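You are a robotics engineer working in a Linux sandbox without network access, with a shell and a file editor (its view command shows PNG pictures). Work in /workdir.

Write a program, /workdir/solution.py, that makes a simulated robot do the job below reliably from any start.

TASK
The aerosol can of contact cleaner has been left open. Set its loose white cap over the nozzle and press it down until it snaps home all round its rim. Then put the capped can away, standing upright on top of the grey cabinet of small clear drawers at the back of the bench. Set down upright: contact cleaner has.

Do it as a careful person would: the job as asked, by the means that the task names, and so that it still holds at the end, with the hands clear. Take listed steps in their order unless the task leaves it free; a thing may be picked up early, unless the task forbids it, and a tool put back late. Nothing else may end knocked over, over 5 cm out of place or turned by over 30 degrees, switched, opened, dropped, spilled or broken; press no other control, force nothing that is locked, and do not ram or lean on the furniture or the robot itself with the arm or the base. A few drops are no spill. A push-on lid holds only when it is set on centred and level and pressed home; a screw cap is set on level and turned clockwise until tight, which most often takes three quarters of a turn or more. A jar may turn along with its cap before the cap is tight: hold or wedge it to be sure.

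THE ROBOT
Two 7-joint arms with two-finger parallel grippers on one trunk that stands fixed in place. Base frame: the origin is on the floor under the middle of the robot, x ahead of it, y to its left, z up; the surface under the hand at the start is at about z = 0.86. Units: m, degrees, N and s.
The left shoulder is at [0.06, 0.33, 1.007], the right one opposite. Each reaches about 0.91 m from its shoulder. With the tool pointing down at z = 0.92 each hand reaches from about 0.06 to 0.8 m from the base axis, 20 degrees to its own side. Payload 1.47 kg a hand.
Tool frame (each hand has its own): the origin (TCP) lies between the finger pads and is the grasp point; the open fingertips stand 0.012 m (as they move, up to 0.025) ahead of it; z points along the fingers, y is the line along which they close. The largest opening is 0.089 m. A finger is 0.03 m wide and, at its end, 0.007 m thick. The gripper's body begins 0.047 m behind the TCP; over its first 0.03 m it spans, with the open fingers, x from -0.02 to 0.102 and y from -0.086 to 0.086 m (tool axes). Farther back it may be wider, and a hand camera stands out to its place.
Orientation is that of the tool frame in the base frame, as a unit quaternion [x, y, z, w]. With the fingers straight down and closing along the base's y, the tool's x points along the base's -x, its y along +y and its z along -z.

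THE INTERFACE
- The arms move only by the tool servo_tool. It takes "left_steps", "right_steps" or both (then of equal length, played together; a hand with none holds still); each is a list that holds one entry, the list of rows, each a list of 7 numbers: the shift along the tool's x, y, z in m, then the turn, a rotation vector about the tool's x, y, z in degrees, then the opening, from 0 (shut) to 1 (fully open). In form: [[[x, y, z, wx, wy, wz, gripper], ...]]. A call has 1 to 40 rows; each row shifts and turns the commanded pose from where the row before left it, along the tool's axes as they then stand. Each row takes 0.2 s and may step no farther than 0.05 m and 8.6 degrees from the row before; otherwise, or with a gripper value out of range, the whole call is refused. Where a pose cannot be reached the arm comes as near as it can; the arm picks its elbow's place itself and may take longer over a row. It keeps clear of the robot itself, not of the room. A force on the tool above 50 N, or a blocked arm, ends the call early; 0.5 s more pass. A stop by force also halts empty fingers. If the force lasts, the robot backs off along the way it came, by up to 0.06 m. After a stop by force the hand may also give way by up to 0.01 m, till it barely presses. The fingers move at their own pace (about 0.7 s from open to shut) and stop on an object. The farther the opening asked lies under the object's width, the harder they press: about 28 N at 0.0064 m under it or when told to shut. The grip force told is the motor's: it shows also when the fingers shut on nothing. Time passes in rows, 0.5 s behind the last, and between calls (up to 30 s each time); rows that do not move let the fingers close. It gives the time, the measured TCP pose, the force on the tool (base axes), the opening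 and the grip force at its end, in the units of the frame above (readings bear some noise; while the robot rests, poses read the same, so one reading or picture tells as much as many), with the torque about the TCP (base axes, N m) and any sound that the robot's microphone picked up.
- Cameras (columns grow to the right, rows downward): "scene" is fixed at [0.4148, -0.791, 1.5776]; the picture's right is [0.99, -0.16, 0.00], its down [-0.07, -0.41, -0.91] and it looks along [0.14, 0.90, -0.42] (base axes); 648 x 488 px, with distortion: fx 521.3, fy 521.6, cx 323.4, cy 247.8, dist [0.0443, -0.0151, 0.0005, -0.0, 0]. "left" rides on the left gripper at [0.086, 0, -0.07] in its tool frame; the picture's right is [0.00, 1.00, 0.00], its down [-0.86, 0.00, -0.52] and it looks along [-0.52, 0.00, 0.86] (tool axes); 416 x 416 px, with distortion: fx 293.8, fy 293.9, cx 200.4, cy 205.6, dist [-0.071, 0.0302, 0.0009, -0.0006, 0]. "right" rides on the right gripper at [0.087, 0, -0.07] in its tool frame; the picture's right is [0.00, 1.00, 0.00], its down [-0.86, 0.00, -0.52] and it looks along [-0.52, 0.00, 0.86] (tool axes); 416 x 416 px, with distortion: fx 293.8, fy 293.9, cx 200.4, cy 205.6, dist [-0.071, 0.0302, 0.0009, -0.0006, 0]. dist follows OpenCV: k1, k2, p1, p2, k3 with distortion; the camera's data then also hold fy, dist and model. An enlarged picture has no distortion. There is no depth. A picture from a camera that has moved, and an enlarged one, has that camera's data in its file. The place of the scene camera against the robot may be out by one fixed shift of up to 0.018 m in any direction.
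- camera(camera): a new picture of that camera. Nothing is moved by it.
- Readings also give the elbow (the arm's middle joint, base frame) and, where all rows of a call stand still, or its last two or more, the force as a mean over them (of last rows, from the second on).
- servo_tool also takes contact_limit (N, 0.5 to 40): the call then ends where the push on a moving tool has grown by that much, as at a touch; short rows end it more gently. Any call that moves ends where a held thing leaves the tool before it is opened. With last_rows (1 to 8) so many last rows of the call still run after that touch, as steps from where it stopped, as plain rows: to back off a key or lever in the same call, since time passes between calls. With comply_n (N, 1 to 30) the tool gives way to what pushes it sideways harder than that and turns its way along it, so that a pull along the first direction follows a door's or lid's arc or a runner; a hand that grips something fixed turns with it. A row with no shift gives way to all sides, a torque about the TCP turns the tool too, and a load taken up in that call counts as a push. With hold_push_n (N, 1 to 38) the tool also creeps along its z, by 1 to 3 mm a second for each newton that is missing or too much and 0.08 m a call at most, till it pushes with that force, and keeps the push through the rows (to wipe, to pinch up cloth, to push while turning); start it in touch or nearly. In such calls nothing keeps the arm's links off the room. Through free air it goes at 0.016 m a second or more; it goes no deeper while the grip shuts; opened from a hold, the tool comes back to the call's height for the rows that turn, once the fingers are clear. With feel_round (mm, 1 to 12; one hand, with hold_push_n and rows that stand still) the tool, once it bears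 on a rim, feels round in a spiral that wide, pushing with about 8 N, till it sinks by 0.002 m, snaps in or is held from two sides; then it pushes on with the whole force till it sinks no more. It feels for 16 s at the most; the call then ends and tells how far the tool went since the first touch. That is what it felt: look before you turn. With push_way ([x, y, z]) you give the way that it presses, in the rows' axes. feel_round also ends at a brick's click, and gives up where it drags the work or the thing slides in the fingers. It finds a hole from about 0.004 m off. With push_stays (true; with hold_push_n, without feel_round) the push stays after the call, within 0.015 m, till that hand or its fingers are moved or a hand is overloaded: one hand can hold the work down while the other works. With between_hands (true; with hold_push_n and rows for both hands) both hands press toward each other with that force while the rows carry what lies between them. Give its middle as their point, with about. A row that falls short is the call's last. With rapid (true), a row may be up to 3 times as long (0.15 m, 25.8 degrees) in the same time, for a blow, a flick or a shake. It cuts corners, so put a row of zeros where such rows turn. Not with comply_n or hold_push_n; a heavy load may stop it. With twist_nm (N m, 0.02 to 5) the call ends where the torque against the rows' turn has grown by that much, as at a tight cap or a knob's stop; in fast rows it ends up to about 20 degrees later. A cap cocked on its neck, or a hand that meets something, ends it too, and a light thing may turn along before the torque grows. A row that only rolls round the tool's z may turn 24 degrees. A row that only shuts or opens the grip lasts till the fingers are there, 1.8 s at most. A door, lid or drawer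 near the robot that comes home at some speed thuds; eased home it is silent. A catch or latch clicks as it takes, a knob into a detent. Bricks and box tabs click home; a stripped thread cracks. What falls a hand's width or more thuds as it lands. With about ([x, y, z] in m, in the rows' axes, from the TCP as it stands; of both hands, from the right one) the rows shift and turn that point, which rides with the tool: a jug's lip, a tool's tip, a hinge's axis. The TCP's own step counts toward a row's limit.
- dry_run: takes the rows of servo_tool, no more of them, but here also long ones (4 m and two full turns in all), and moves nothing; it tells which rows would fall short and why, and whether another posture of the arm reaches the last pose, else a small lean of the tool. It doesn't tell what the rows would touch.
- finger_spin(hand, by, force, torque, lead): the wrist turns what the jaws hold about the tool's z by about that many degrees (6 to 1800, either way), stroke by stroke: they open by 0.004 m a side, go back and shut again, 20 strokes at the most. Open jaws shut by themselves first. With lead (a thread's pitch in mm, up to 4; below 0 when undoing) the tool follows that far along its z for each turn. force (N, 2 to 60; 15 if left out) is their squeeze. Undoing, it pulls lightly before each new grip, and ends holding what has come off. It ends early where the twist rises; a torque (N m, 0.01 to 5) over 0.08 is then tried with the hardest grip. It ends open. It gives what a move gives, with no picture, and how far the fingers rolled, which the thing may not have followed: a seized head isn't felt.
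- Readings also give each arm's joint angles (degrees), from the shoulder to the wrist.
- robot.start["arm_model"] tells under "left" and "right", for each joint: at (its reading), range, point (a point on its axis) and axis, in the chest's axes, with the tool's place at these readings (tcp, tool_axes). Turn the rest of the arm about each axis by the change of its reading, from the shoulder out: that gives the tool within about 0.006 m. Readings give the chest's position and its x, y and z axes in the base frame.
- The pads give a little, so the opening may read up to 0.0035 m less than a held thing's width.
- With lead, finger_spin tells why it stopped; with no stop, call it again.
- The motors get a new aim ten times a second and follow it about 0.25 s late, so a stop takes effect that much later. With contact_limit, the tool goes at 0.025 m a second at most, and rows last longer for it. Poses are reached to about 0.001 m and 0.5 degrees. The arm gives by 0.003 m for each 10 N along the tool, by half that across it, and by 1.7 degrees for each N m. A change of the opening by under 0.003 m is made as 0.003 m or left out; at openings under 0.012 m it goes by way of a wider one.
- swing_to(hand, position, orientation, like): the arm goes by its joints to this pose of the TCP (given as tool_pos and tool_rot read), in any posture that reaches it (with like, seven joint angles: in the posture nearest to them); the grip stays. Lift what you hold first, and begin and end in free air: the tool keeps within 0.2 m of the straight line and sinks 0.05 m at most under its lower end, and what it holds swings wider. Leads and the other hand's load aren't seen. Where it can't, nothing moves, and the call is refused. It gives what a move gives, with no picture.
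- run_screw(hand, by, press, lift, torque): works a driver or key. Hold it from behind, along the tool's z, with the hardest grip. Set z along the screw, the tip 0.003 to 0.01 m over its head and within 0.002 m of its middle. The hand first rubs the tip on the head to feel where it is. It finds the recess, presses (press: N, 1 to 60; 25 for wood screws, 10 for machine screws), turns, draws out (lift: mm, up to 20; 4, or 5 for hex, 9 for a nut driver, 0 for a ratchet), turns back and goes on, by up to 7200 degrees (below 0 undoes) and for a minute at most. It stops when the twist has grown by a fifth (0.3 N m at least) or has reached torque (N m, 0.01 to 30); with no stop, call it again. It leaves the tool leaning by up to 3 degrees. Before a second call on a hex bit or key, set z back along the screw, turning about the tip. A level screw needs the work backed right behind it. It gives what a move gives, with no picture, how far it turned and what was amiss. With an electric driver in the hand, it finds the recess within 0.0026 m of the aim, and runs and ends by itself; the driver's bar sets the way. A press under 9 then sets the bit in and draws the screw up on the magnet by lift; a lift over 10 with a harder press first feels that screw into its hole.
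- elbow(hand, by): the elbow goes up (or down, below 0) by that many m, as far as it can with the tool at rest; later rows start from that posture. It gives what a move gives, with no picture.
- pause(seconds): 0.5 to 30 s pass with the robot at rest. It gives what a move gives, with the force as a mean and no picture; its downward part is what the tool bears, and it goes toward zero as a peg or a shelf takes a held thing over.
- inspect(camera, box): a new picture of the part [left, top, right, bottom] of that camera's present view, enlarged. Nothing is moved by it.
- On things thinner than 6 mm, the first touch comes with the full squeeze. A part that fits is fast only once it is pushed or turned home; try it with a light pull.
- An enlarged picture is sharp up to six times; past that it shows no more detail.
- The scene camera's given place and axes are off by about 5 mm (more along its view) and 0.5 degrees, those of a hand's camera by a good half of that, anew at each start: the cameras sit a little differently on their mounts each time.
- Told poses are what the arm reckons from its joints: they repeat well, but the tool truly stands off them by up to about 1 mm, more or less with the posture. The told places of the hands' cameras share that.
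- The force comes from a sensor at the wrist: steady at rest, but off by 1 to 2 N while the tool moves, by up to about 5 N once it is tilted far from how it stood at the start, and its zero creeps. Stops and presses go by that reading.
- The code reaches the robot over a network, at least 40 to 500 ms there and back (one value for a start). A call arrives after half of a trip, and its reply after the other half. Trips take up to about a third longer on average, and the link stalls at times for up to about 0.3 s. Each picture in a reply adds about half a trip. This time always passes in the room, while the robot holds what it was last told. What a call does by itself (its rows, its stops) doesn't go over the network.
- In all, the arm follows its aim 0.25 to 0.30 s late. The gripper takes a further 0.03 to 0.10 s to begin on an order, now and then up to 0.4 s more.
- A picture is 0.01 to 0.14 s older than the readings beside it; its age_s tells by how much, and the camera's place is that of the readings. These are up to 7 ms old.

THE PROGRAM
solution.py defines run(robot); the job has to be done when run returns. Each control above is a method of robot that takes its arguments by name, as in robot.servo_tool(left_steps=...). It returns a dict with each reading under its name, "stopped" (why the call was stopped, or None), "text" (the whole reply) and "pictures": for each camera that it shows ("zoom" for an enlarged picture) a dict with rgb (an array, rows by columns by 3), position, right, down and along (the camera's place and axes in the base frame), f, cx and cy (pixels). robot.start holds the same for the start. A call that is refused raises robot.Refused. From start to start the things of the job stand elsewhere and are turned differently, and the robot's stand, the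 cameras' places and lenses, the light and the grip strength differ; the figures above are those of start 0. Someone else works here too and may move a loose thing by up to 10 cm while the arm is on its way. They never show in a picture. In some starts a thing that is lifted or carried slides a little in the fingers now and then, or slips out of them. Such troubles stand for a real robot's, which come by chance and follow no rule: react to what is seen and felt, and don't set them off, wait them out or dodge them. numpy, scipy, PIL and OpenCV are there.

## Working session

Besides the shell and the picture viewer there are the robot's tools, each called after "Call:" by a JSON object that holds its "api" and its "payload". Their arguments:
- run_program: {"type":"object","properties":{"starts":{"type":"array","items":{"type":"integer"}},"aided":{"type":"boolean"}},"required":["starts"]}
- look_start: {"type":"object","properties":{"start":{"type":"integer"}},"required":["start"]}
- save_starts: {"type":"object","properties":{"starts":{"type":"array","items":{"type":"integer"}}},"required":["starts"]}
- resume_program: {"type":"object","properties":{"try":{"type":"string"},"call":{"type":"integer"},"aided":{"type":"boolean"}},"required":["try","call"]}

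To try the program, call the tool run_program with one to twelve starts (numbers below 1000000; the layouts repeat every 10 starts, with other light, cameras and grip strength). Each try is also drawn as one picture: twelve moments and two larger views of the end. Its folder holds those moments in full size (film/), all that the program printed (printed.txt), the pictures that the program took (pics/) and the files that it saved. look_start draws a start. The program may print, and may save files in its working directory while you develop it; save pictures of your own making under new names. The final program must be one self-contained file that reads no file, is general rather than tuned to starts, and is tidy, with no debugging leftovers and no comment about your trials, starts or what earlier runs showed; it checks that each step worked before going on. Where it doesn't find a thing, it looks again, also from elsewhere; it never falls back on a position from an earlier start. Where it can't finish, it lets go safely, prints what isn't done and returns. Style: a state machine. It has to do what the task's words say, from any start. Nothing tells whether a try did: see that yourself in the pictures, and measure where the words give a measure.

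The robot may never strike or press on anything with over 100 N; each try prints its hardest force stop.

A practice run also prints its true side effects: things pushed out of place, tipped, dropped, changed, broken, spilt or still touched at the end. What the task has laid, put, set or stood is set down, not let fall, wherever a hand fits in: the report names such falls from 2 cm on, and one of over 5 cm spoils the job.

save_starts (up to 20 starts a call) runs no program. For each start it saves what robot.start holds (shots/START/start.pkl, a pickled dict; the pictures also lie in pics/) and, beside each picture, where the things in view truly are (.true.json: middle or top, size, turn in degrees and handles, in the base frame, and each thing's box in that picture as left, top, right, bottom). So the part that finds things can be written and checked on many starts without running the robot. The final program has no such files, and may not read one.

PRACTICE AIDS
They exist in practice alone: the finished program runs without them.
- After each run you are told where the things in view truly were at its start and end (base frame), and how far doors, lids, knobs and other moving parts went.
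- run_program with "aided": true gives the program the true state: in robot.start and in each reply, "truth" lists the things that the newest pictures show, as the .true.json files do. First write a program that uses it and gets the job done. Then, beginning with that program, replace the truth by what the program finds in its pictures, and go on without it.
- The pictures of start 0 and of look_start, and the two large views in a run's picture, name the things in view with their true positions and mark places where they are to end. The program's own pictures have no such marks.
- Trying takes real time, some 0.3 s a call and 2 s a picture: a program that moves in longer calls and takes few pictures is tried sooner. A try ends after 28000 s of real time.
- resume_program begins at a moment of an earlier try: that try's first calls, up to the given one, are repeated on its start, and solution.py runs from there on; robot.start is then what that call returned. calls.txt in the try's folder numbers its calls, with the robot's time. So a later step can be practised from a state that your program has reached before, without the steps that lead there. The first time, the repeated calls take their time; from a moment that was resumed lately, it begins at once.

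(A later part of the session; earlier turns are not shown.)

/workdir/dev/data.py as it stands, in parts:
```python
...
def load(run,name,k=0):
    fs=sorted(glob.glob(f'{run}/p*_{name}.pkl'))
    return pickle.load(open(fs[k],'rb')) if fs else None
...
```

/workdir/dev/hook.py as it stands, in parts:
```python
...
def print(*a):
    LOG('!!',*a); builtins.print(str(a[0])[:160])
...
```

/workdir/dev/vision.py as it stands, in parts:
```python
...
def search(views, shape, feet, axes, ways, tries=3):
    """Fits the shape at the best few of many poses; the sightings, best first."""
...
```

Call:
{"api": "run_program", "payload": {"starts": [200,201,202,203,204,205,206,207,208,209]}}

```text
start 200: the program ran to its end; ended at 106 s after 60 calls; force stops 0; side effects: none; picture: runs/021_start200/film.png
truly, at the start (base frame, m): contact cleaner can middle [0.374, 0.024, 0.941], turned 51.0 degrees; small parts cabinet top top [0.864, 0.055, 1.16], turned -90.0 degrees; drive pulley middle [0.45, 0.285, 0.867], turned -90.0 degrees; brass gear middle [0.48, 0.34, 0.866], turned -90.0 degrees; sponge middle [0.46, 0.48, 0.876]; nylon pinion middle [0.51, 0.275, 0.866], turned -90.0 degrees; stripped tape transport middle [0.465, 0.2, 0.868], turned -87.0 degrees
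truly, at the end (base frame, m): contact cleaner can middle [0.846, -0.067, 1.241], turned -10.0 degrees; small parts cabinet top top [0.864, 0.055, 1.16], turned -90.0 degrees; lid middle [0.846, -0.068, 1.314], turned -151.0 degrees; tape measure middle [0.879, -0.37, 1.301], turned -90.0 degrees; top right small parts cabinet drawer middle [0.859, -0.091, 1.108], slid to 0.0 (shut 0.0, open 0.125); adjustable spanner middle [0.914, -0.183, 1.567], turned -175.0 degrees; top third small parts cabinet drawer middle [0.859, 0.006, 1.108], slid to 0.0 (shut 0.0, open 0.125); second right small parts cabinet drawer middle [0.859, -0.091, 1.035], slid to 0.0 (shut 0.0, open 0.125); stubby screwdriver middle [0.879, -0.53, 1.284], turned -90.0 degrees; second third small parts cabinet drawer middle [0.859, 0.006, 1.035], slid to 0.0 (shut 0.0, open 0.125); insulating tape middle [0.836, 0.166, 1.329], turned -71.0 degrees; top second small parts cabinet drawer middle [0.859, 0.103, 1.108], slid to 0.0 (shut 0.0, open 0.125); third right small parts cabinet drawer middle [0.859, -0.091, 0.962], slid to 0.0 (shut 0.0, open 0.125); sponge middle [0.46, 0.48, 0.876]
truly, parts that move: joint yoke turns from -40 (shut) to 40 (open) degrees: 2.2 at the start, 2.2 to 2.2 on the way, 2.2 at the end; input selector turns from -55 (shut) to 55 (open) degrees: -55 at the start, -55 to -55 on the way, -55 at the end; top right small parts cabinet drawer slides from 0 (shut) to 125 (open) mm: 0 at the start, 0 to 0 on the way, 0 at the end; top third small parts cabinet drawer slides from 0 (shut) to 125 (open) mm: 0 at the start, 0 to 0 on the way, 0 at the end; second right small parts cabinet drawer slides from 0 (shut) to 125 (open) mm: 0 at the start, 0 to 0 on the way, 0 at the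 end; second third small parts cabinet drawer slides from 0 (shut) to 125 (open) mm: 0 at the start, 0 to 0 on the way, 0 at the end; top second small parts cabinet drawer slides from 0 (shut) to 125 (open) mm: 0 at the start, 0 to 0 on the way, 0 at the end; third right small parts cabinet drawer slides from 0 (shut) to 125 (open) mm: 0 at the start, 0 to 0 on the way, 0 at the end

start 201: the program ran to its end; ended at 104 s after 63 calls; force stops 0; side effects: none; picture: runs/021_start201/film.png
truly, at the start (base frame, m): contact cleaner can middle [0.249, 0.077, 0.941], turned -129.0 degrees; small parts cabinet top top [0.864, 0.105, 1.16], turned -90.0 degrees
truly, at the end (base frame, m): contact cleaner can middle [0.843, -0.019, 1.241], turned 154.0 degrees; small parts cabinet top top [0.864, 0.105, 1.16], turned -90.0 degrees; lid middle [0.843, -0.019, 1.313], turned -167.0 degrees; tape measure middle [0.879, -0.32, 1.301], turned -90.0 degrees; top right small parts cabinet drawer middle [0.859, -0.041, 1.108], slid to 0.0 (shut 0.0, open 0.125); spanner middle [0.91, -0.385, 1.379], turned 168.0 degrees; adjustable spanner middle [0.914, -0.133, 1.567], turned -175.0 degrees; stubby screwdriver middle [0.879, -0.48, 1.284], turned -90.0 degrees; spanner middle [0.91, -0.309, 1.582], turned 168.0 degrees; top third small parts cabinet drawer middle [0.859, 0.056, 1.108], slid to 0.0 (shut 0.0, open 0.125); second right small parts cabinet drawer middle [0.859, -0.041, 1.035], slid to 0.0 (shut 0.0, open 0.125); second third small parts cabinet drawer middle [0.859, 0.056, 1.035], slid to 0.0 (shut 0.0, open 0.125); insulating tape middle [0.836, 0.216, 1.329], turned -71.0 degrees; third right small parts cabinet drawer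 middle [0.859, -0.041, 0.962], slid to 0.0 (shut 0.0, open 0.125); top second small parts cabinet drawer middle [0.859, 0.153, 1.108], slid to 0.0 (shut 0.0, open 0.125); drive pulley middle [0.45, 0.335, 0.867], turned -90.0 degrees
truly, parts that move: joint yoke turns from -40 (shut) to 40 (open) degrees: 2.2 at the start, 2.2 to 2.2 on the way, 2.2 at the end; input selector turns from -55 (shut) to 55 (open) degrees: -55 at the start, -55 to -55 on the way, -55 at the end; top right small parts cabinet drawer slides from 0 (shut) to 125 (open) mm: 0 at the start, 0 to 0 on the way, 0 at the end; top third small parts cabinet drawer slides from 0 (shut) to 125 (open) mm: 0 at the start, 0 to 0 on the way, 0 at the end; second right small parts cabinet drawer slides from 0 (shut) to 125 (open) mm: 0 at the start, 0 to 0 on the way, 0 at the end; second third small parts cabinet drawer slides from 0 (shut) to 125 (open) mm: 0 at the start, 0 to 0 on the way, 0 at the end; top second small parts cabinet drawer slides from 0 (shut) to 125 (open) mm: 0 at the start, 0 to 0 on the way, 0 at the end; third right small parts cabinet drawer slides from 0 (shut) to 125 (open) mm: 0 at the start, 0 to 0 on the way, 0 at the end

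start 202: the program ran to its end; ended at 100 s after 62 calls; force stops 0; side effects: none; picture: runs/021_start202/film.png
truly, at the start (base frame, m): contact cleaner can middle [0.218, 0.051, 0.941], turned -70.0 degrees; small parts cabinet top top [0.864, 0.055, 1.16], turned -90.0 degrees
truly, at the end (base frame, m): contact cleaner can middle [0.839, -0.063, 1.241], turned -155.0 degrees; small parts cabinet top top [0.864, 0.055, 1.16], turned -90.0 degrees; tape measure middle [0.879, -0.37, 1.301], turned -90.0 degrees; lid middle [0.839, -0.063, 1.313], turned -170.0 degrees; adjustable spanner middle [0.914, -0.183, 1.567], turned -175.0 degrees; top right small parts cabinet drawer middle [0.859, -0.09, 1.108], slid to 0.0 (shut 0.0, open 0.125); sponge middle [0.46, 0.48, 0.876]; input valve middle [0.535, -0.43, 0.954], turned -90.0 degrees
truly, parts that move: joint yoke turns from -40 (shut) to 40 (open) degrees: 2.2 at the start, 2.2 to 2.2 on the way, 2.2 at the end; input selector turns from -55 (shut) to 55 (open) degrees: -55 at the start, -55 to -55 on the way, -55 at the end; top right small parts cabinet drawer slides from 0 (shut) to 125 (open) mm: 0 at the start, 0 to 0 on the way, 0 at the end; top third small parts cabinet drawer slides from 0 (shut) to 125 (open) mm: 0 at the start, 0 to 0 on the way, 0 at the end; second right small parts cabinet drawer slides from 0 (shut) to 125 (open) mm: 0 at the start, 0 to 0 on the way, 0 at the end; second third small parts cabinet drawer slides from 0 (shut) to 125 (open) mm: 0 at the start, 0 to 0 on the way, 0 at the end; top second small parts cabinet drawer slides from 0 (shut) to 125 (open) mm: 0 at the start, 0 to 0 on the way, 0 at the end; third right small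 parts cabinet drawer slides from 0 (shut) to 125 (open) mm: 0 at the start, 0 to 0 on the way, 0 at the end

start 203: the program ran to its end; ended at 117 s after 60 calls; force stops 0; side effects: none; picture: runs/021_start203/film.png
truly, at the start (base frame, m): contact cleaner can middle [0.394, 0.059, 0.941], turned -10.0 degrees; small parts cabinet top top [0.864, 0.055, 1.16], turned -90.0 degrees; drive pulley middle [0.45, 0.285, 0.867], turned -90.0 degrees; brass gear middle [0.48, 0.34, 0.866], turned -90.0 degrees; sponge middle [0.46, 0.48, 0.876]; nylon pinion middle [0.51, 0.275, 0.866], turned -90.0 degrees; stripped tape transport middle [0.465, 0.2, 0.868], turned -87.0 degrees
truly, at the end (base frame, m): contact cleaner can middle [0.844, -0.068, 1.241], turned -63.0 degrees; small parts cabinet top top [0.864, 0.055, 1.16], turned -90.0 degrees; lid middle [0.844, -0.068, 1.313], turned -140.0 degrees; top right small parts cabinet drawer middle [0.859, -0.091, 1.108], slid to 0.0 (shut 0.0, open 0.125); adjustable spanner middle [0.914, -0.183, 1.567], turned -175.0 degrees; top third small parts cabinet drawer middle [0.859, 0.006, 1.108], slid to 0.0 (shut 0.0, open 0.125); second right small parts cabinet drawer middle [0.859, -0.091, 1.035], slid to 0.0 (shut 0.0, open 0.125); second third small parts cabinet drawer middle [0.859, 0.006, 1.035], slid to 0.0 (shut 0.0, open 0.125); insulating tape middle [0.836, 0.166, 1.329], turned -71.0 degrees; test key middle [0.622, -0.278, 0.901], slid to -0.0 (shut 0.0, open 0.002); third right small parts cabinet drawer middle [0.859, -0.091, 0.962], slid to 0.0 (shut 0.0, open 0.125); top second small parts cabinet drawer middle [0.859, 0.103, 1.108], slid to 0.0 (shut 0.0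, open 0.125); sponge middle [0.46, 0.48, 0.876]; input valve middle [0.535, -0.43, 0.954], turned -90.0 degrees
truly, parts that move: joint yoke turns from -40 (shut) to 40 (open) degrees: 2.2 at the start, 2.2 to 2.2 on the way, 2.2 at the end; input selector turns from -55 (shut) to 55 (open) degrees: -55 at the start, -55 to -55 on the way, -55 at the end; test key slides from 0 (shut) to 2 (open) mm: -0 at the start, -0 to -0 on the way, -0 at the end; top right small parts cabinet drawer slides from 0 (shut) to 125 (open) mm: 0 at the start, 0 to 0 on the way, 0 at the end; top third small parts cabinet drawer slides from 0 (shut) to 125 (open) mm: 0 at the start, 0 to 0 on the way, 0 at the end; second right small parts cabinet drawer slides from 0 (shut) to 125 (open) mm: 0 at the start, 0 to 0 on the way, 0 at the end; second third small parts cabinet drawer slides from 0 (shut) to 125 (open) mm: 0 at the start, 0 to 0 on the way, 0 at the end; top second small parts cabinet drawer slides from 0 (shut) to 125 (open) mm: 0 at the start, 0 to 0 on the way, 0 at the end

start 204: the program ran to its end; ended at 247 s after 118 calls; force stops 0; side effects: none; picture: runs/021_start204/film.png
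truly, at the start (base frame, m): contact cleaner can middle [0.192, -0.016, 0.941], turned 11.0 degrees; small parts cabinet top top [0.864, 0.005, 1.16], turned -90.0 degrees; sponge middle [0.46, 0.43, 0.876]; drive pulley middle [0.45, 0.235, 0.867], turned -90.0 degrees; brass gear middle [0.48, 0.29, 0.866], turned -90.0 degrees; nylon pinion middle [0.51, 0.225, 0.866], turned -90.0 degrees; stripped tape transport middle [0.465, 0.15, 0.868], turned -87.0 degrees; bath lid middle [0.518, 0.66, 0.992], turned to -0.0 degrees (shut 0.0, open 100.0)
truly, at the end (base frame, m): contact cleaner can middle [0.839, -0.114, 1.241], turned -81.0 degrees; small parts cabinet top top [0.864, 0.005, 1.16], turned -90.0 degrees; lid middle [0.839, -0.114, 1.313], turned -179.0 degrees; tape measure middle [0.879, -0.42, 1.301], turned -90.0 degrees; top right small parts cabinet drawer middle [0.859, -0.141, 1.108], slid to 0.0 (shut 0.0, open 0.125); adjustable spanner middle [0.914, -0.233, 1.567], turned -175.0 degrees; new M5 x 21 screw middle [0.816, -0.157, 1.022], turned 103.0 degrees; top third small parts cabinet drawer middle [0.859, -0.044, 1.108], slid to 0.0 (shut 0.0, open 0.125); second right small parts cabinet drawer middle [0.859, -0.141, 1.035], slid to 0.0 (shut 0.0, open 0.125); insulating tape middle [0.836, 0.116, 1.329], turned -71.0 degrees; second third small parts cabinet drawer middle [0.859, -0.044, 1.035], slid to 0.0 (shut 0.0, open 0.125); top second small parts cabinet drawer middle [0.859, 0.053, 1.108], slid to 0.0 (shut 0.0, open 0.125); sponge middle [0.46, 0.43, 0.876]; third right small parts cabinet drawer middle [0.859, -0.141, 0.962], slid to 0.0 (shut 0.0, open 0.125)
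truly, parts that move: bath lid turns from 0 (shut) to 100 (open) degrees: -0 at the start, -0 to -0 on the way, -0 at the end; joint yoke turns from -40 (shut) to 40 (open) degrees: 2.2 at the start, 2.2 to 2.2 on the way, 2.2 at the end; input selector turns from -55 (shut) to 55 (open) degrees: -55 at the start, -55 to -55 on the way, -55 at the end; volume knob turns from -135 (shut) to 135 (open) degrees: -135 at the start, -135 to -135 on the way, -135 at the end; test key slides from 0 (shut) to 2 (open) mm: -0 at the start, -0 to -0 on the way, -0 at the end; top right small parts cabinet drawer slides from 0 (shut) to 125 (open) mm: 0 at the start, 0 to 0 on the way, 0 at the end; top third small parts cabinet drawer slides from 0 (shut) to 125 (open) mm: 0 at the start, 0 to 0 on the way, 0 at the end; second right small parts cabinet drawer slides from 0 (shut) to 125 (open) mm: 0 at the start, 0 to 0 on the way, 0 at the end
seat_cap: the held thing slipped out of the fingers

start 205: the program ran to its end; ended at 105 s after 60 calls; force stops 0; side effects: none; picture: runs/021_start205/film.png
truly, at the start (base frame, m): contact cleaner can middle [0.379, 0.041, 0.941], turned 22.0 degrees; small parts cabinet top top [0.864, 0.055, 1.16], turned -90.0 degrees
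truly, at the end (base frame, m): contact cleaner can middle [0.845, -0.068, 1.241], turned -40.0 degrees; small parts cabinet top top [0.864, 0.055, 1.16], turned -90.0 degrees; lid middle [0.845, -0.068, 1.313], turned -151.0 degrees; tape measure middle [0.879, -0.37, 1.301], turned -90.0 degrees; top right small parts cabinet drawer middle [0.859, -0.091, 1.108], slid to 0.0 (shut 0.0, open 0.125); adjustable spanner middle [0.914, -0.183, 1.567], turned -175.0 degrees; top third small parts cabinet drawer middle [0.859, 0.006, 1.108], slid to 0.0 (shut 0.0, open 0.125); second right small parts cabinet drawer middle [0.859, -0.091, 1.035], slid to 0.0 (shut 0.0, open 0.125); second third small parts cabinet drawer middle [0.859, 0.006, 1.035], slid to 0.0 (shut 0.0, open 0.125); insulating tape middle [0.836, 0.166, 1.329], turned -71.0 degrees; top second small parts cabinet drawer middle [0.859, 0.103, 1.108], slid to 0.0 (shut 0.0, open 0.125); third right small parts cabinet drawer middle [0.859, -0.091, 0.962], slid to 0.0 (shut 0.0, open 0.125); sponge middle [0.46, 0.48, 0.876]
truly, parts that move: joint yoke turns from -40 (shut) to 40 (open) degrees: 2.2 at the start, 2.2 to 2.2 on the way, 2.2 at the end; input selector turns from -55 (shut) to 55 (open) degrees: -55 at the start, -55 to -55 on the way, -55 at the end; top right small parts cabinet drawer slides from 0 (shut) to 125 (open) mm: 0 at the start, 0 to 0 on the way, 0 at the end; top third small parts cabinet drawer slides from 0 (shut) to 125 (open) mm: 0 at the start, 0 to 0 on the way, 0 at the end; second right small parts cabinet drawer slides from 0 (shut) to 125 (open) mm: 0 at the start, 0 to 0 on the way, 0 at the end; second third small parts cabinet drawer slides from 0 (shut) to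 125 (open) mm: 0 at the start, 0 to 0 on the way, 0 at the end; top second small parts cabinet drawer slides from 0 (shut) to 125 (open) mm: 0 at the start, 0 to 0 on the way, 0 at the end; third right small parts cabinet drawer slides from 0 (shut) to 125 (open) mm: 0 at the start, 0 to 0 on the way, 0 at the end

start 206: the program ran to its end; ended at 107 s after 58 calls; force stops 0; side effects: none; picture: runs/021_start206/film.png
truly, at the start (base frame, m): contact cleaner can middle [0.238, -0.008, 0.941], turned 32.0 degrees; small parts cabinet top top [0.864, 0.005, 1.16], turned -90.0 degrees; sponge middle [0.46, 0.43, 0.876]; drive pulley middle [0.45, 0.235, 0.867], turned -90.0 degrees; brass gear middle [0.48, 0.29, 0.866], turned -90.0 degrees; nylon pinion middle [0.51, 0.225, 0.866], turned -90.0 degrees; stripped tape transport middle [0.465, 0.15, 0.868], turned -87.0 degrees; bath lid middle [0.518, 0.66, 0.992], turned to -0.0 degrees (shut 0.0, open 100.0)
truly, at the end (base frame, m): contact cleaner can middle [0.84, -0.114, 1.241], turned -54.0 degrees; small parts cabinet top top [0.864, 0.005, 1.16], turned -90.0 degrees; lid middle [0.84, -0.114, 1.313], turned -176.0 degrees; tape measure middle [0.879, -0.42, 1.301], turned -90.0 degrees; top right small parts cabinet drawer middle [0.859, -0.14, 1.108], slid to 0.0 (shut 0.0, open 0.125); adjustable spanner middle [0.914, -0.233, 1.567], turned -175.0 degrees; new M5 x 21 screw middle [0.816, -0.157, 1.022], turned 103.0 degrees; top third small parts cabinet drawer middle [0.859, -0.043, 1.108], slid to 0.0 (shut 0.0, open 0.125); new M5 x 21 screw middle [0.814, -0.125, 1.022], turned -136.0 degrees; second right small parts cabinet drawer middle [0.859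, -0.14, 1.035], slid to 0.0 (shut 0.0, open 0.125); stubby screwdriver middle [0.879, -0.58, 1.284], turned -90.0 degrees; insulating tape middle [0.836, 0.116, 1.329], turned -71.0 degrees; second third small parts cabinet drawer middle [0.859, -0.043, 1.035], slid to 0.0 (shut 0.0, open 0.125); top second small parts cabinet drawer middle [0.859, 0.054, 1.108], slid to 0.0 (shut 0.0, open 0.125); sponge middle [0.46, 0.43, 0.876]; third right small parts cabinet drawer middle [0.859, -0.14, 0.962], slid to 0.0 (shut 0.0, open 0.125)
truly, parts that move: bath lid turns from 0 (shut) to 100 (open) degrees: -0 at the start, -0 to -0 on the way, -0 at the end; joint yoke turns from -40 (shut) to 40 (open) degrees: 2.2 at the start, 2.2 to 2.2 on the way, 2.2 at the end; input selector turns from -55 (shut) to 55 (open) degrees: -55 at the start, -55 to -55 on the way, -55 at the end; top right small parts cabinet drawer slides from 0 (shut) to 125 (open) mm: 0 at the start, 0 to 0 on the way, 0 at the end; top third small parts cabinet drawer slides from 0 (shut) to 125 (open) mm: 0 at the start, 0 to 0 on the way, 0 at the end; second right small parts cabinet drawer slides from 0 (shut) to 125 (open) mm: 0 at the start, 0 to 0 on the way, 0 at the end; second third small parts cabinet drawer slides from 0 (shut) to 125 (open) mm: 0 at the start, 0 to 0 on the way, 0 at the end; top second small parts cabinet drawer slides from 0 (shut) to 125 (open) mm: 0 at the start, 0 to 0 on the way, 0 at the end

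start 207: the program ran to its end; ended at 109 s after 65 calls; force stops 0; side effects: none; picture: runs/021_start207/film.png
truly, at the start (base frame, m): contact cleaner can middle [0.257, 0.133, 0.941], turned 84.0 degrees; small parts cabinet top top [0.864, 0.105, 1.16], turned -90.0 degrees; input valve middle [0.535, -0.38, 0.954], turned -90.0 degrees; driver valve middle [0.535, -0.435, 0.96], turned -90.0 degrees; output valve middle [0.535, -0.49, 0.969], turned -90.0 degrees; input selector middle [0.475, -0.37, 0.891], turned to -55.0 degrees (shut -55.0, open 55.0); volume knob middle [0.475, -0.435, 0.891], turned to -135.0 degrees (shut -135.0, open 135.0); flat screwdriver middle [0.425, -0.48, 0.875], turned -87.0 degrees; felt oil applicator middle [0.23, -0.51, 0.886], turned -90.0 degrees; screw dish middle [0.485, -0.17, 0.881], turned -90.0 degrees; tin of oiled felt middle [0.33, -0.555, 0.866], turned -90.0 degrees; lid middle [0.29, -0.07, 0.883], turned -90.0 degrees; valve amplifier middle [0.579, -0.48, 0.924], turned -90.0 degrees; red terminal thumb nut middle [0.52, -0.605, 0.935], turned -90.0 degrees; dummy load middle [0.542, -0.59, 0.928], turned -90.0 degrees
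truly, at the end (base frame, m): contact cleaner can middle [0.839, -0.015, 1.241], turned 10.0 degrees; small parts cabinet top top [0.864, 0.105, 1.16], turned -90.0 degrees; tape measure middle [0.879, -0.32, 1.301], turned -90.0 degrees; lid middle [0.839, -0.015, 1.313], turned -164.0 degrees; spanner middle [0.91, -0.385, 1.379], turned 168.0 degrees; adjustable spanner middle [0.914, -0.133, 1.567], turned -175.0 degrees; stubby screwdriver middle [0.879, -0.48, 1.284], turned -90.0 degrees; spanner middle [0.91, -0.309, 1.582], turned 168.0 degrees; top right small parts cabinet drawer middle [0.859, -0.04, 1.108], slid to 0.0 (shut 0.0, open 0.125); input valve middle [0.535, -0.38, 0.954], turned -90.0 degrees; drive pulley middle [0.45, 0.335, 0.867], turned -90.0 degrees
truly, parts that move: input selector turns from -55 (shut) to 55 (open) degrees: -55 at the start, -55 to -55 on the way, -55 at the end; volume knob turns from -135 (shut) to 135 (open) degrees: -135 at the start, -135 to -135 on the way, -135 at the end; joint yoke turns from -40 (shut) to 40 (open) degrees: 2.2 at the start, 2.2 to 2.2 on the way, 2.2 at the end; top right small parts cabinet drawer slides from 0 (shut) to 125 (open) mm: 0 at the start, 0 to 0 on the way, 0 at the end; top third small parts cabinet drawer slides from 0 (shut) to 125 (open) mm: 0 at the start, 0 to 0 on the way, 0 at the end; second right small parts cabinet drawer slides from 0 (shut) to 125 (open) mm: 0 at the start, 0 to 0 on the way, 0 at the end; second third small parts cabinet drawer slides from 0 (shut) to 125 (open) mm: 0 at the start, 0 to 0 on the way, 0 at the end; top second small parts cabinet drawer slides from 0 (shut) to 125 (open) mm: 0 at the start, 0 to 0 on the way, 0 at the end

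start 208: the program ran to its end; ended at 108 s after 63 calls; force stops 0; side effects: none; picture: runs/021_start208/film.png
truly, at the start (base frame, m): contact cleaner can middle [0.276, 0.081, 0.941], turned -67.0 degrees; small parts cabinet top top [0.864, 0.105, 1.16], turned -90.0 degrees; input valve middle [0.535, -0.38, 0.954], turned -90.0 degrees; driver valve middle [0.535, -0.435, 0.96], turned -90.0 degrees; output valve middle [0.535, -0.49, 0.969], turned -90.0 degrees; input selector middle [0.475, -0.37, 0.891], turned to -55.0 degrees (shut -55.0, open 55.0); volume knob middle [0.475, -0.435, 0.891], turned to -135.0 degrees (shut -135.0, open 135.0); flat screwdriver middle [0.425, -0.48, 0.875], turned -87.0 degrees; felt oil applicator middle [0.23, -0.51, 0.886], turned -90.0 degrees; screw dish middle [0.485, -0.17, 0.881], turned -90.0 degrees; tin of oiled felt middle [0.33, -0.555, 0.866], turned -90.0 degrees; lid middle [0.29, -0.07, 0.883], turned -90.0 degrees; valve amplifier middle [0.579, -0.48, 0.924], turned -90.0 degrees; red terminal thumb nut middle [0.52, -0.605, 0.935], turned -90.0 degrees; dummy load middle [0.542, -0.59, 0.928], turned -90.0 degrees
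truly, at the end (base frame, m): contact cleaner can middle [0.84, -0.014, 1.241], turned -141.0 degrees; small parts cabinet top top [0.864, 0.105, 1.16], turned -90.0 degrees; lid middle [0.84, -0.014, 1.314], turned -163.0 degrees; tape measure middle [0.879, -0.32, 1.301], turned -90.0 degrees; top right small parts cabinet drawer middle [0.859, -0.04, 1.108], slid to 0.0 (shut 0.0, open 0.125); spanner middle [0.91, -0.385, 1.379], turned 168.0 degrees; adjustable spanner middle [0.914, -0.133, 1.567], turned -175.0 degrees; stubby screwdriver middle [0.879, -0.48, 1.284], turned -90.0 degrees; spanner middle [0.91, -0.309, 1.582], turned 168.0 degrees; top third small parts cabinet drawer middle [0.859, 0.057, 1.108], slid to 0.0 (shut 0.0, open 0.125); second right small parts cabinet drawer middle [0.859, -0.04, 1.035], slid to 0.0 (shut 0.0, open 0.125); second third small parts cabinet drawer middle [0.859, 0.057, 1.035], slid to 0.0 (shut 0.0, open 0.125); insulating tape middle [0.836, 0.216, 1.329], turned -71.0 degrees; test key middle [0.622, -0.228, 0.901], slid to -0.0 (shut 0.0, open 0.002); third right small parts cabinet drawer middle [0.859, -0.04, 0.962], slid to 0.0 (shut 0.0, open 0.125); top second small parts cabinet drawer middle [0.859, 0.154, 1.108], slid to 0.0 (shut 0.0, open 0.125)
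truly, parts that move: input selector turns from -55 (shut) to 55 (open) degrees: -55 at the start, -55 to -55 on the way, -55 at the end; volume knob turns from -135 (shut) to 135 (open) degrees: -135 at the start, -135 to -135 on the way, -135 at the end; joint yoke turns from -40 (shut) to 40 (open) degrees: 2.2 at the start, 2.2 to 2.2 on the way, 2.2 at the end; test key slides from 0 (shut) to 2 (open) mm: -0 at the start, -0 to -0 on the way, -0 at the end; top right small parts cabinet drawer slides from 0 (shut) to 125 (open) mm: 0 at the start, 0 to 0 on the way, 0 at the end; top third small parts cabinet drawer slides from 0 (shut) to 125 (open) mm: 0 at the start, 0 to 0 on the way, 0 at the end; second right small parts cabinet drawer slides from 0 (shut) to 125 (open) mm: 0 at the start, 0 to 0 on the way, 0 at the end; second third small parts cabinet drawer slides from 0 (shut) to 125 (open) mm: 0 at the start, 0 to 0 on the way, 0 at the end

start 209: the program ran to its end; ended at 112 s after 60 calls; force stops 0; side effects: none; picture: runs/021_start209/film.png
truly, at the start (base frame, m): contact cleaner can middle [0.353, 0.06, 0.941], turned 89.0 degrees; small parts cabinet top top [0.864, 0.055, 1.16], turned -90.0 degrees; drive pulley middle [0.45, 0.285, 0.867], turned -90.0 degrees; brass gear middle [0.48, 0.34, 0.866], turned -90.0 degrees; sponge middle [0.46, 0.48, 0.876]; nylon pinion middle [0.51, 0.275, 0.866], turned -90.0 degrees; stripped tape transport middle [0.465, 0.2, 0.868], turned -87.0 degrees
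truly, at the end (base frame, m): contact cleaner can middle [0.846, -0.066, 1.241], turned 23.0 degrees; small parts cabinet top top [0.864, 0.055, 1.16], turned -90.0 degrees; lid middle [0.846, -0.066, 1.313], turned -155.0 degrees; tape measure middle [0.879, -0.37, 1.301], turned -90.0 degrees; top right small parts cabinet drawer middle [0.859, -0.09, 1.108], slid to 0.0 (shut 0.0, open 0.125); adjustable spanner middle [0.914, -0.183, 1.567], turned -175.0 degrees; top third small parts cabinet drawer middle [0.859, 0.007, 1.108], slid to 0.0 (shut 0.0, open 0.125); second right small parts cabinet drawer middle [0.859, -0.09, 1.035], slid to 0.0 (shut 0.0, open 0.125); second third small parts cabinet drawer middle [0.859, 0.007, 1.035], slid to 0.0 (shut 0.0, open 0.125); insulating tape middle [0.836, 0.166, 1.329], turned -71.0 degrees; top second small parts cabinet drawer middle [0.859, 0.104, 1.108], slid to 0.0 (shut 0.0, open 0.125); third right small parts cabinet drawer middle [0.859, -0.09, 0.962], slid to 0.0 (shut 0.0, open 0.125); sponge middle [0.46, 0.48, 0.876]; input valve middle [0.535, -0.43, 0.954], turned -90.0 degrees
truly, parts that move: joint yoke turns from -40 (shut) to 40 (open) degrees: 2.2 at the start, 2.2 to 2.2 on the way, 2.2 at the end; input selector turns from -55 (shut) to 55 (open) degrees: -55 at the start, -55 to -55 on the way, -55 at the end; top right small parts cabinet drawer slides from 0 (shut) to 125 (open) mm: 0 at the start, 0 to 0 on the way, 0 at the end; top third small parts cabinet drawer slides from 0 (shut) to 125 (open) mm: 0 at the start, 0 to 0 on the way, 0 at the end; second right small parts cabinet drawer slides from 0 (shut) to 125 (open) mm: 0 at the start, 0 to 0 on the way, 0 at the end; second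 third small parts cabinet drawer slides from 0 (shut) to 125 (open) mm: 0 at the start, 0 to 0 on the way, 0 at the end; top second small parts cabinet drawer slides from 0 (shut) to 125 (open) mm: 0 at the start, 0 to 0 on the way, 0 at the end; third right small parts cabinet drawer slides from 0 (shut) to 125 (open) mm: 0 at the start, 0 to 0 on the way, 0 at the end
```

View /workdir/runs/021_start204/film.png

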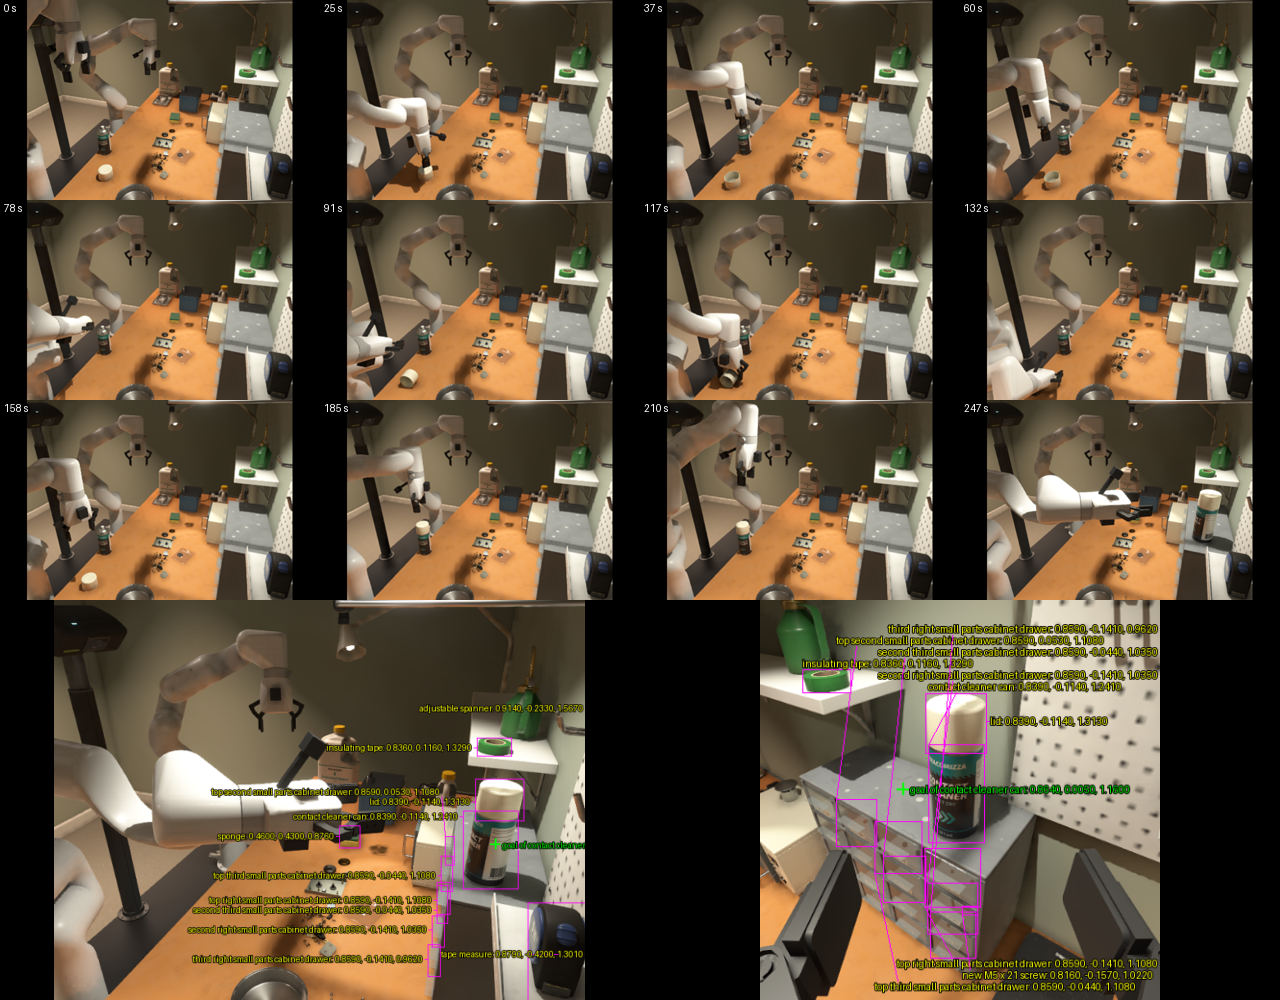

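```bash
cd /workdir/runs; ls 021_start204; head -c 1500 021_start200/calls.txt; echo; for s in 021_start20*; do echo $s $(grep -ic "snap" $s/calls.txt) $(cat $s/printed.txt | tr '\n' ' '); done
```

```text
calls.txt
film
film.png
pics
printed.txt
solution.py
1 2.2 s swing_to
2 3.5 s swing_to
3 3.7 s camera
4 4.1 s camera
5 10.8 s swing_to
6 11.0 s camera
7 14.6 s swing_to
8 14.9 s camera
9 18.4 s swing_to
10 18.6 s camera
11 22.1 s swing_to
12 22.3 s camera
13 24.2 s servo_tool
14 24.4 s camera
15 25.5 s servo_tool
16 29.7 s servo_tool
17 31.4 s servo_tool
18 34.8 s servo_tool
19 35.1 s camera
20 39.3 s servo_tool
21 41.8 s servo_tool
22 43.2 s servo_tool
23 46.1 s swing_to
24 46.3 s camera
25 49.8 s swing_to
26 50.0 s camera
27 52.4 s servo_tool
28 53.5 s servo_tool
29 55.5 s servo_tool
30 58.2 s servo_tool
31 59.6 s servo_tool
32 61.3 s servo_tool
33 63.5 s servo_tool
34 64.6 s servo_tool
35 66.0 s swing_to
36 66.2 s camera
37 67.8 s swing_to
38 68.0 s camera
39 71.9 s swing_to
40 72.0 s camera
41 72.4 s camera
42 77.5 s swing_to
43 77.7 s dry_run
44 77.9 s camera
45 79.9 s servo_tool
46 80.1 s camera
47 86.2 s servo_tool
48 88.0 s servo_tool
49 88.3 s dry_run
50 88.6 s dry_run
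51 88.8 s dry_run
52 92.5 s servo_tool
53 92.7 s camera
54 95.2 s servo_tool
55 98.7 s servo_tool
56 98.9 s camera
57 100.9 s servo_tool
58 103.1 s servo_tool
59 105.3 s servo_tool
60 105.5 s camera

021_start200 0
021_start201 0
021_start202 0
021_start203 0
021_start204 0 seat_cap: the held thing slipped out of the fingers
021_start205 0
021_start206 0
021_start207 0
021_start208 0
021_start209 0
```

```bash
cd /workdir; python - <<'E'
import json,glob
for f in sorted(glob.glob('shots/0/pics/*scene*.true.json')+glob.glob('shots/0/*scene*.true.json')):
    d=json.load(open(f))
    things=d if isinstance(d,list) else d.get('things',d)
    for t in things:
        if any(k in t['name'] for k in('cabinet top','lid','cleaner','shelf')): print(t)
E
cd runs; for s in 021_start20*; do echo $s pull-tests: $(grep -c pause $s/calls.txt) printed: $(wc -l < $s/printed.txt); done; grep -h "heard" 020_start10[0-3]/log.txt | sed -E 's/.*(heard.*)/\1/' | sort | uniq -c; grep -h " pic" 020_start100/log.txt | cut -c1-150
```

```text
{'name': 'contact cleaner can', 'centre': [0.374, 0.024, 0.941], 'size': [0.066, 0.066, 0.162], 'yaw': 51.0, 'tilt': 0, 'foot_top_z': [0.86, 1.021], 'box': [213, 334, 253, 418]}
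{'name': 'small parts cabinet top', 'top': [0.864, 0.055, 1.16], 'size': [0.388, 0.148], 'yaw': -90.0}
021_start200 pull-tests: 0 printed: 0
021_start201 pull-tests: 0 printed: 0
021_start202 pull-tests: 0 printed: 0
021_start203 pull-tests: 0 printed: 0
021_start204 pull-tests: 0 printed: 1
021_start205 pull-tests: 0 printed: 0
021_start206 pull-tests: 0 printed: 0
021_start207 pull-tests: 0 printed: 0
021_start208 pull-tests: 0 printed: 0
021_start209 pull-tests: 0 printed: 0
      4 heard: snap
 pic1 ('lid', [0.29, -0.12, 0.883], 0) ('con', [0.374, 0.024, 0.941], 0)
 pic2 ('lid', [0.29, -0.12, 0.883], 0) ('con', [0.374, 0.024, 0.941], 0)
 pic3 ('lid', [0.29, -0.12, 0.883], 0) ('con', [0.374, 0.024, 0.941], 0)
 pic4 ('lid', [0.29, -0.12, 0.883], 0) ('con', [0.374, 0.024, 0.941], 0)
 pic5 ('lid', [0.29, -0.12, 0.883], 0) ('con', [0.374, 0.024, 0.941], 0)
 pic6 ('lid', [0.29, -0.12, 0.883], 0) ('con', [0.374, 0.024, 0.941], 0)
 pic7 ('lid', [0.29, -0.12, 0.883], 0) ('con', [0.374, 0.024, 0.941], 0)
 pic8 ('lid', [0.375, 0.023, 1.08], 0) ('con', [0.374, 0.024, 0.941], 0)
 pic9 ('lid', [0.374, 0.024, 1.014], 0) ('con', [0.374, 0.024, 0.941], 0)
 pic10 ('lid', [0.374, 0.024, 1.014], 0) ('con', [0.374, 0.024, 0.941], 0)
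 pic11 ('lid', [0.374, 0.024, 1.013], 0) ('con', [0.374, 0.024, 0.941], 0)
 pic12 ('lid', [0.374, 0.024, 1.013], 0) ('con', [0.374, 0.024, 0.941], 0)
 pic13 ('lid', [0.374, 0.024, 1.013], 0) ('con', [0.374, 0.024, 0.941], 0)
 pic14 ('lid', [0.374, 0.024, 1.013], 0) ('con', [0.374, 0.024, 0.941], 0)
 pic15 ('lid', [0.374, 0.024, 1.013], 0) ('con', [0.374, 0.024, 0.941], 0)
 pic16 ('lid', [0.374, 0.024, 1.013], 0) ('con', [0.374, 0.024, 0.941], 0)
 pic17 ('lid', [0.709, -0.172, 1.367], 1) ('con', [0.709, -0.171, 1.295], 1)
 pic18 ('lid', [0.84, -0.064, 1.313], 1) ('con', [0.841, -0.064, 1.241], 1)
 pic19 ('lid', [0.841, -0.063, 1.313], 0) ('con', [0.841, -0.063, 1.241], 0)
```

View /workdir/runs/021_start208/film.png

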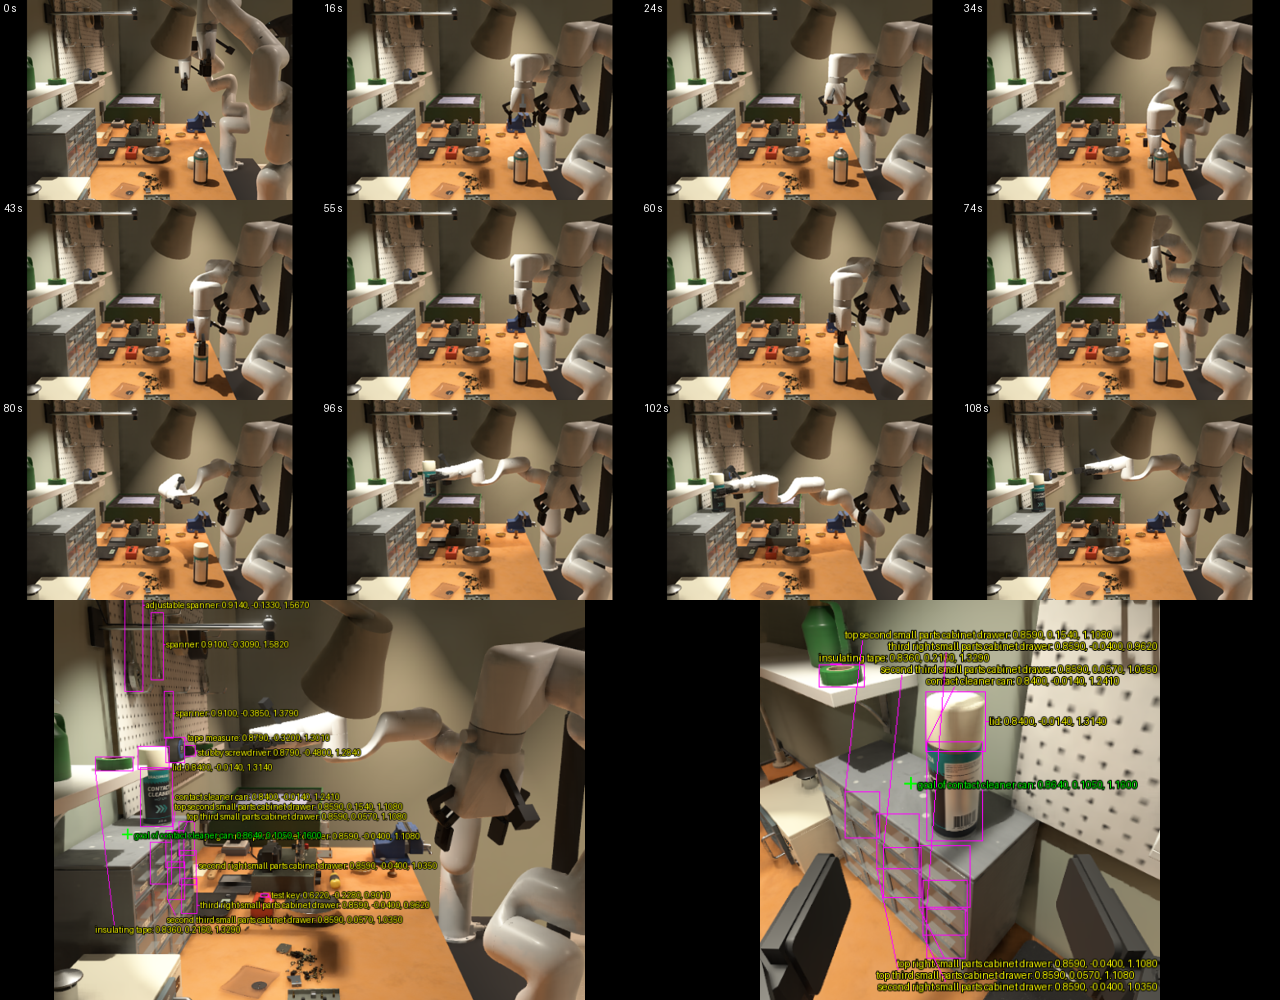

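```bash
cd /workdir/runs; python - <<'E'
import glob,re,collections
C=collections.Counter()
for f in sorted(glob.glob('0*/log.txt')):
    snapped=False; seq=[]
    for l in open(f):
        if 'heard' in l and 'snap' in l: snapped=True
        if 'heard' in l and 'pop' in l: snapped=False
        m=re.search(r"pic\d+ \('lid', \[([^\]]*)\], (\d+)\) \('con', \[([^\]]*)\], (\d+)",l)
        if m:
            a=[float(x) for x in m[1].split(',')]; b=[float(x) for x in m[3].split(',')]
            if abs(a[0]-b[0])<.004 and abs(a[1]-b[1])<.004 and b[2] in(0.941,1.241) and a[2]-b[2]<0.08 and m[4]=='0':
                seq.append((snapped,b[2],a[2]))
    for k in set(seq): C[k]+=1
    if (True,1.241,1.314) in seq or (True,0.941,1.014) in seq: print(f,[k for i,k in enumerate(seq) if i==0 or seq[i-1]!=k])
for k in sorted(C): print(k,C[k])
E
```

```text
015_start28/log.txt [(True, 0.941, 1.014)]
015_start31/log.txt [(True, 0.941, 1.014), (True, 1.241, 1.314)]
020_start103/log.txt [(True, 0.941, 1.014), (True, 1.241, 1.314)]
(False, 0.941, 1.014) 35
(True, 0.941, 1.013) 35
(True, 0.941, 1.014) 3
(True, 1.241, 1.313) 29
(True, 1.241, 1.314) 2
```

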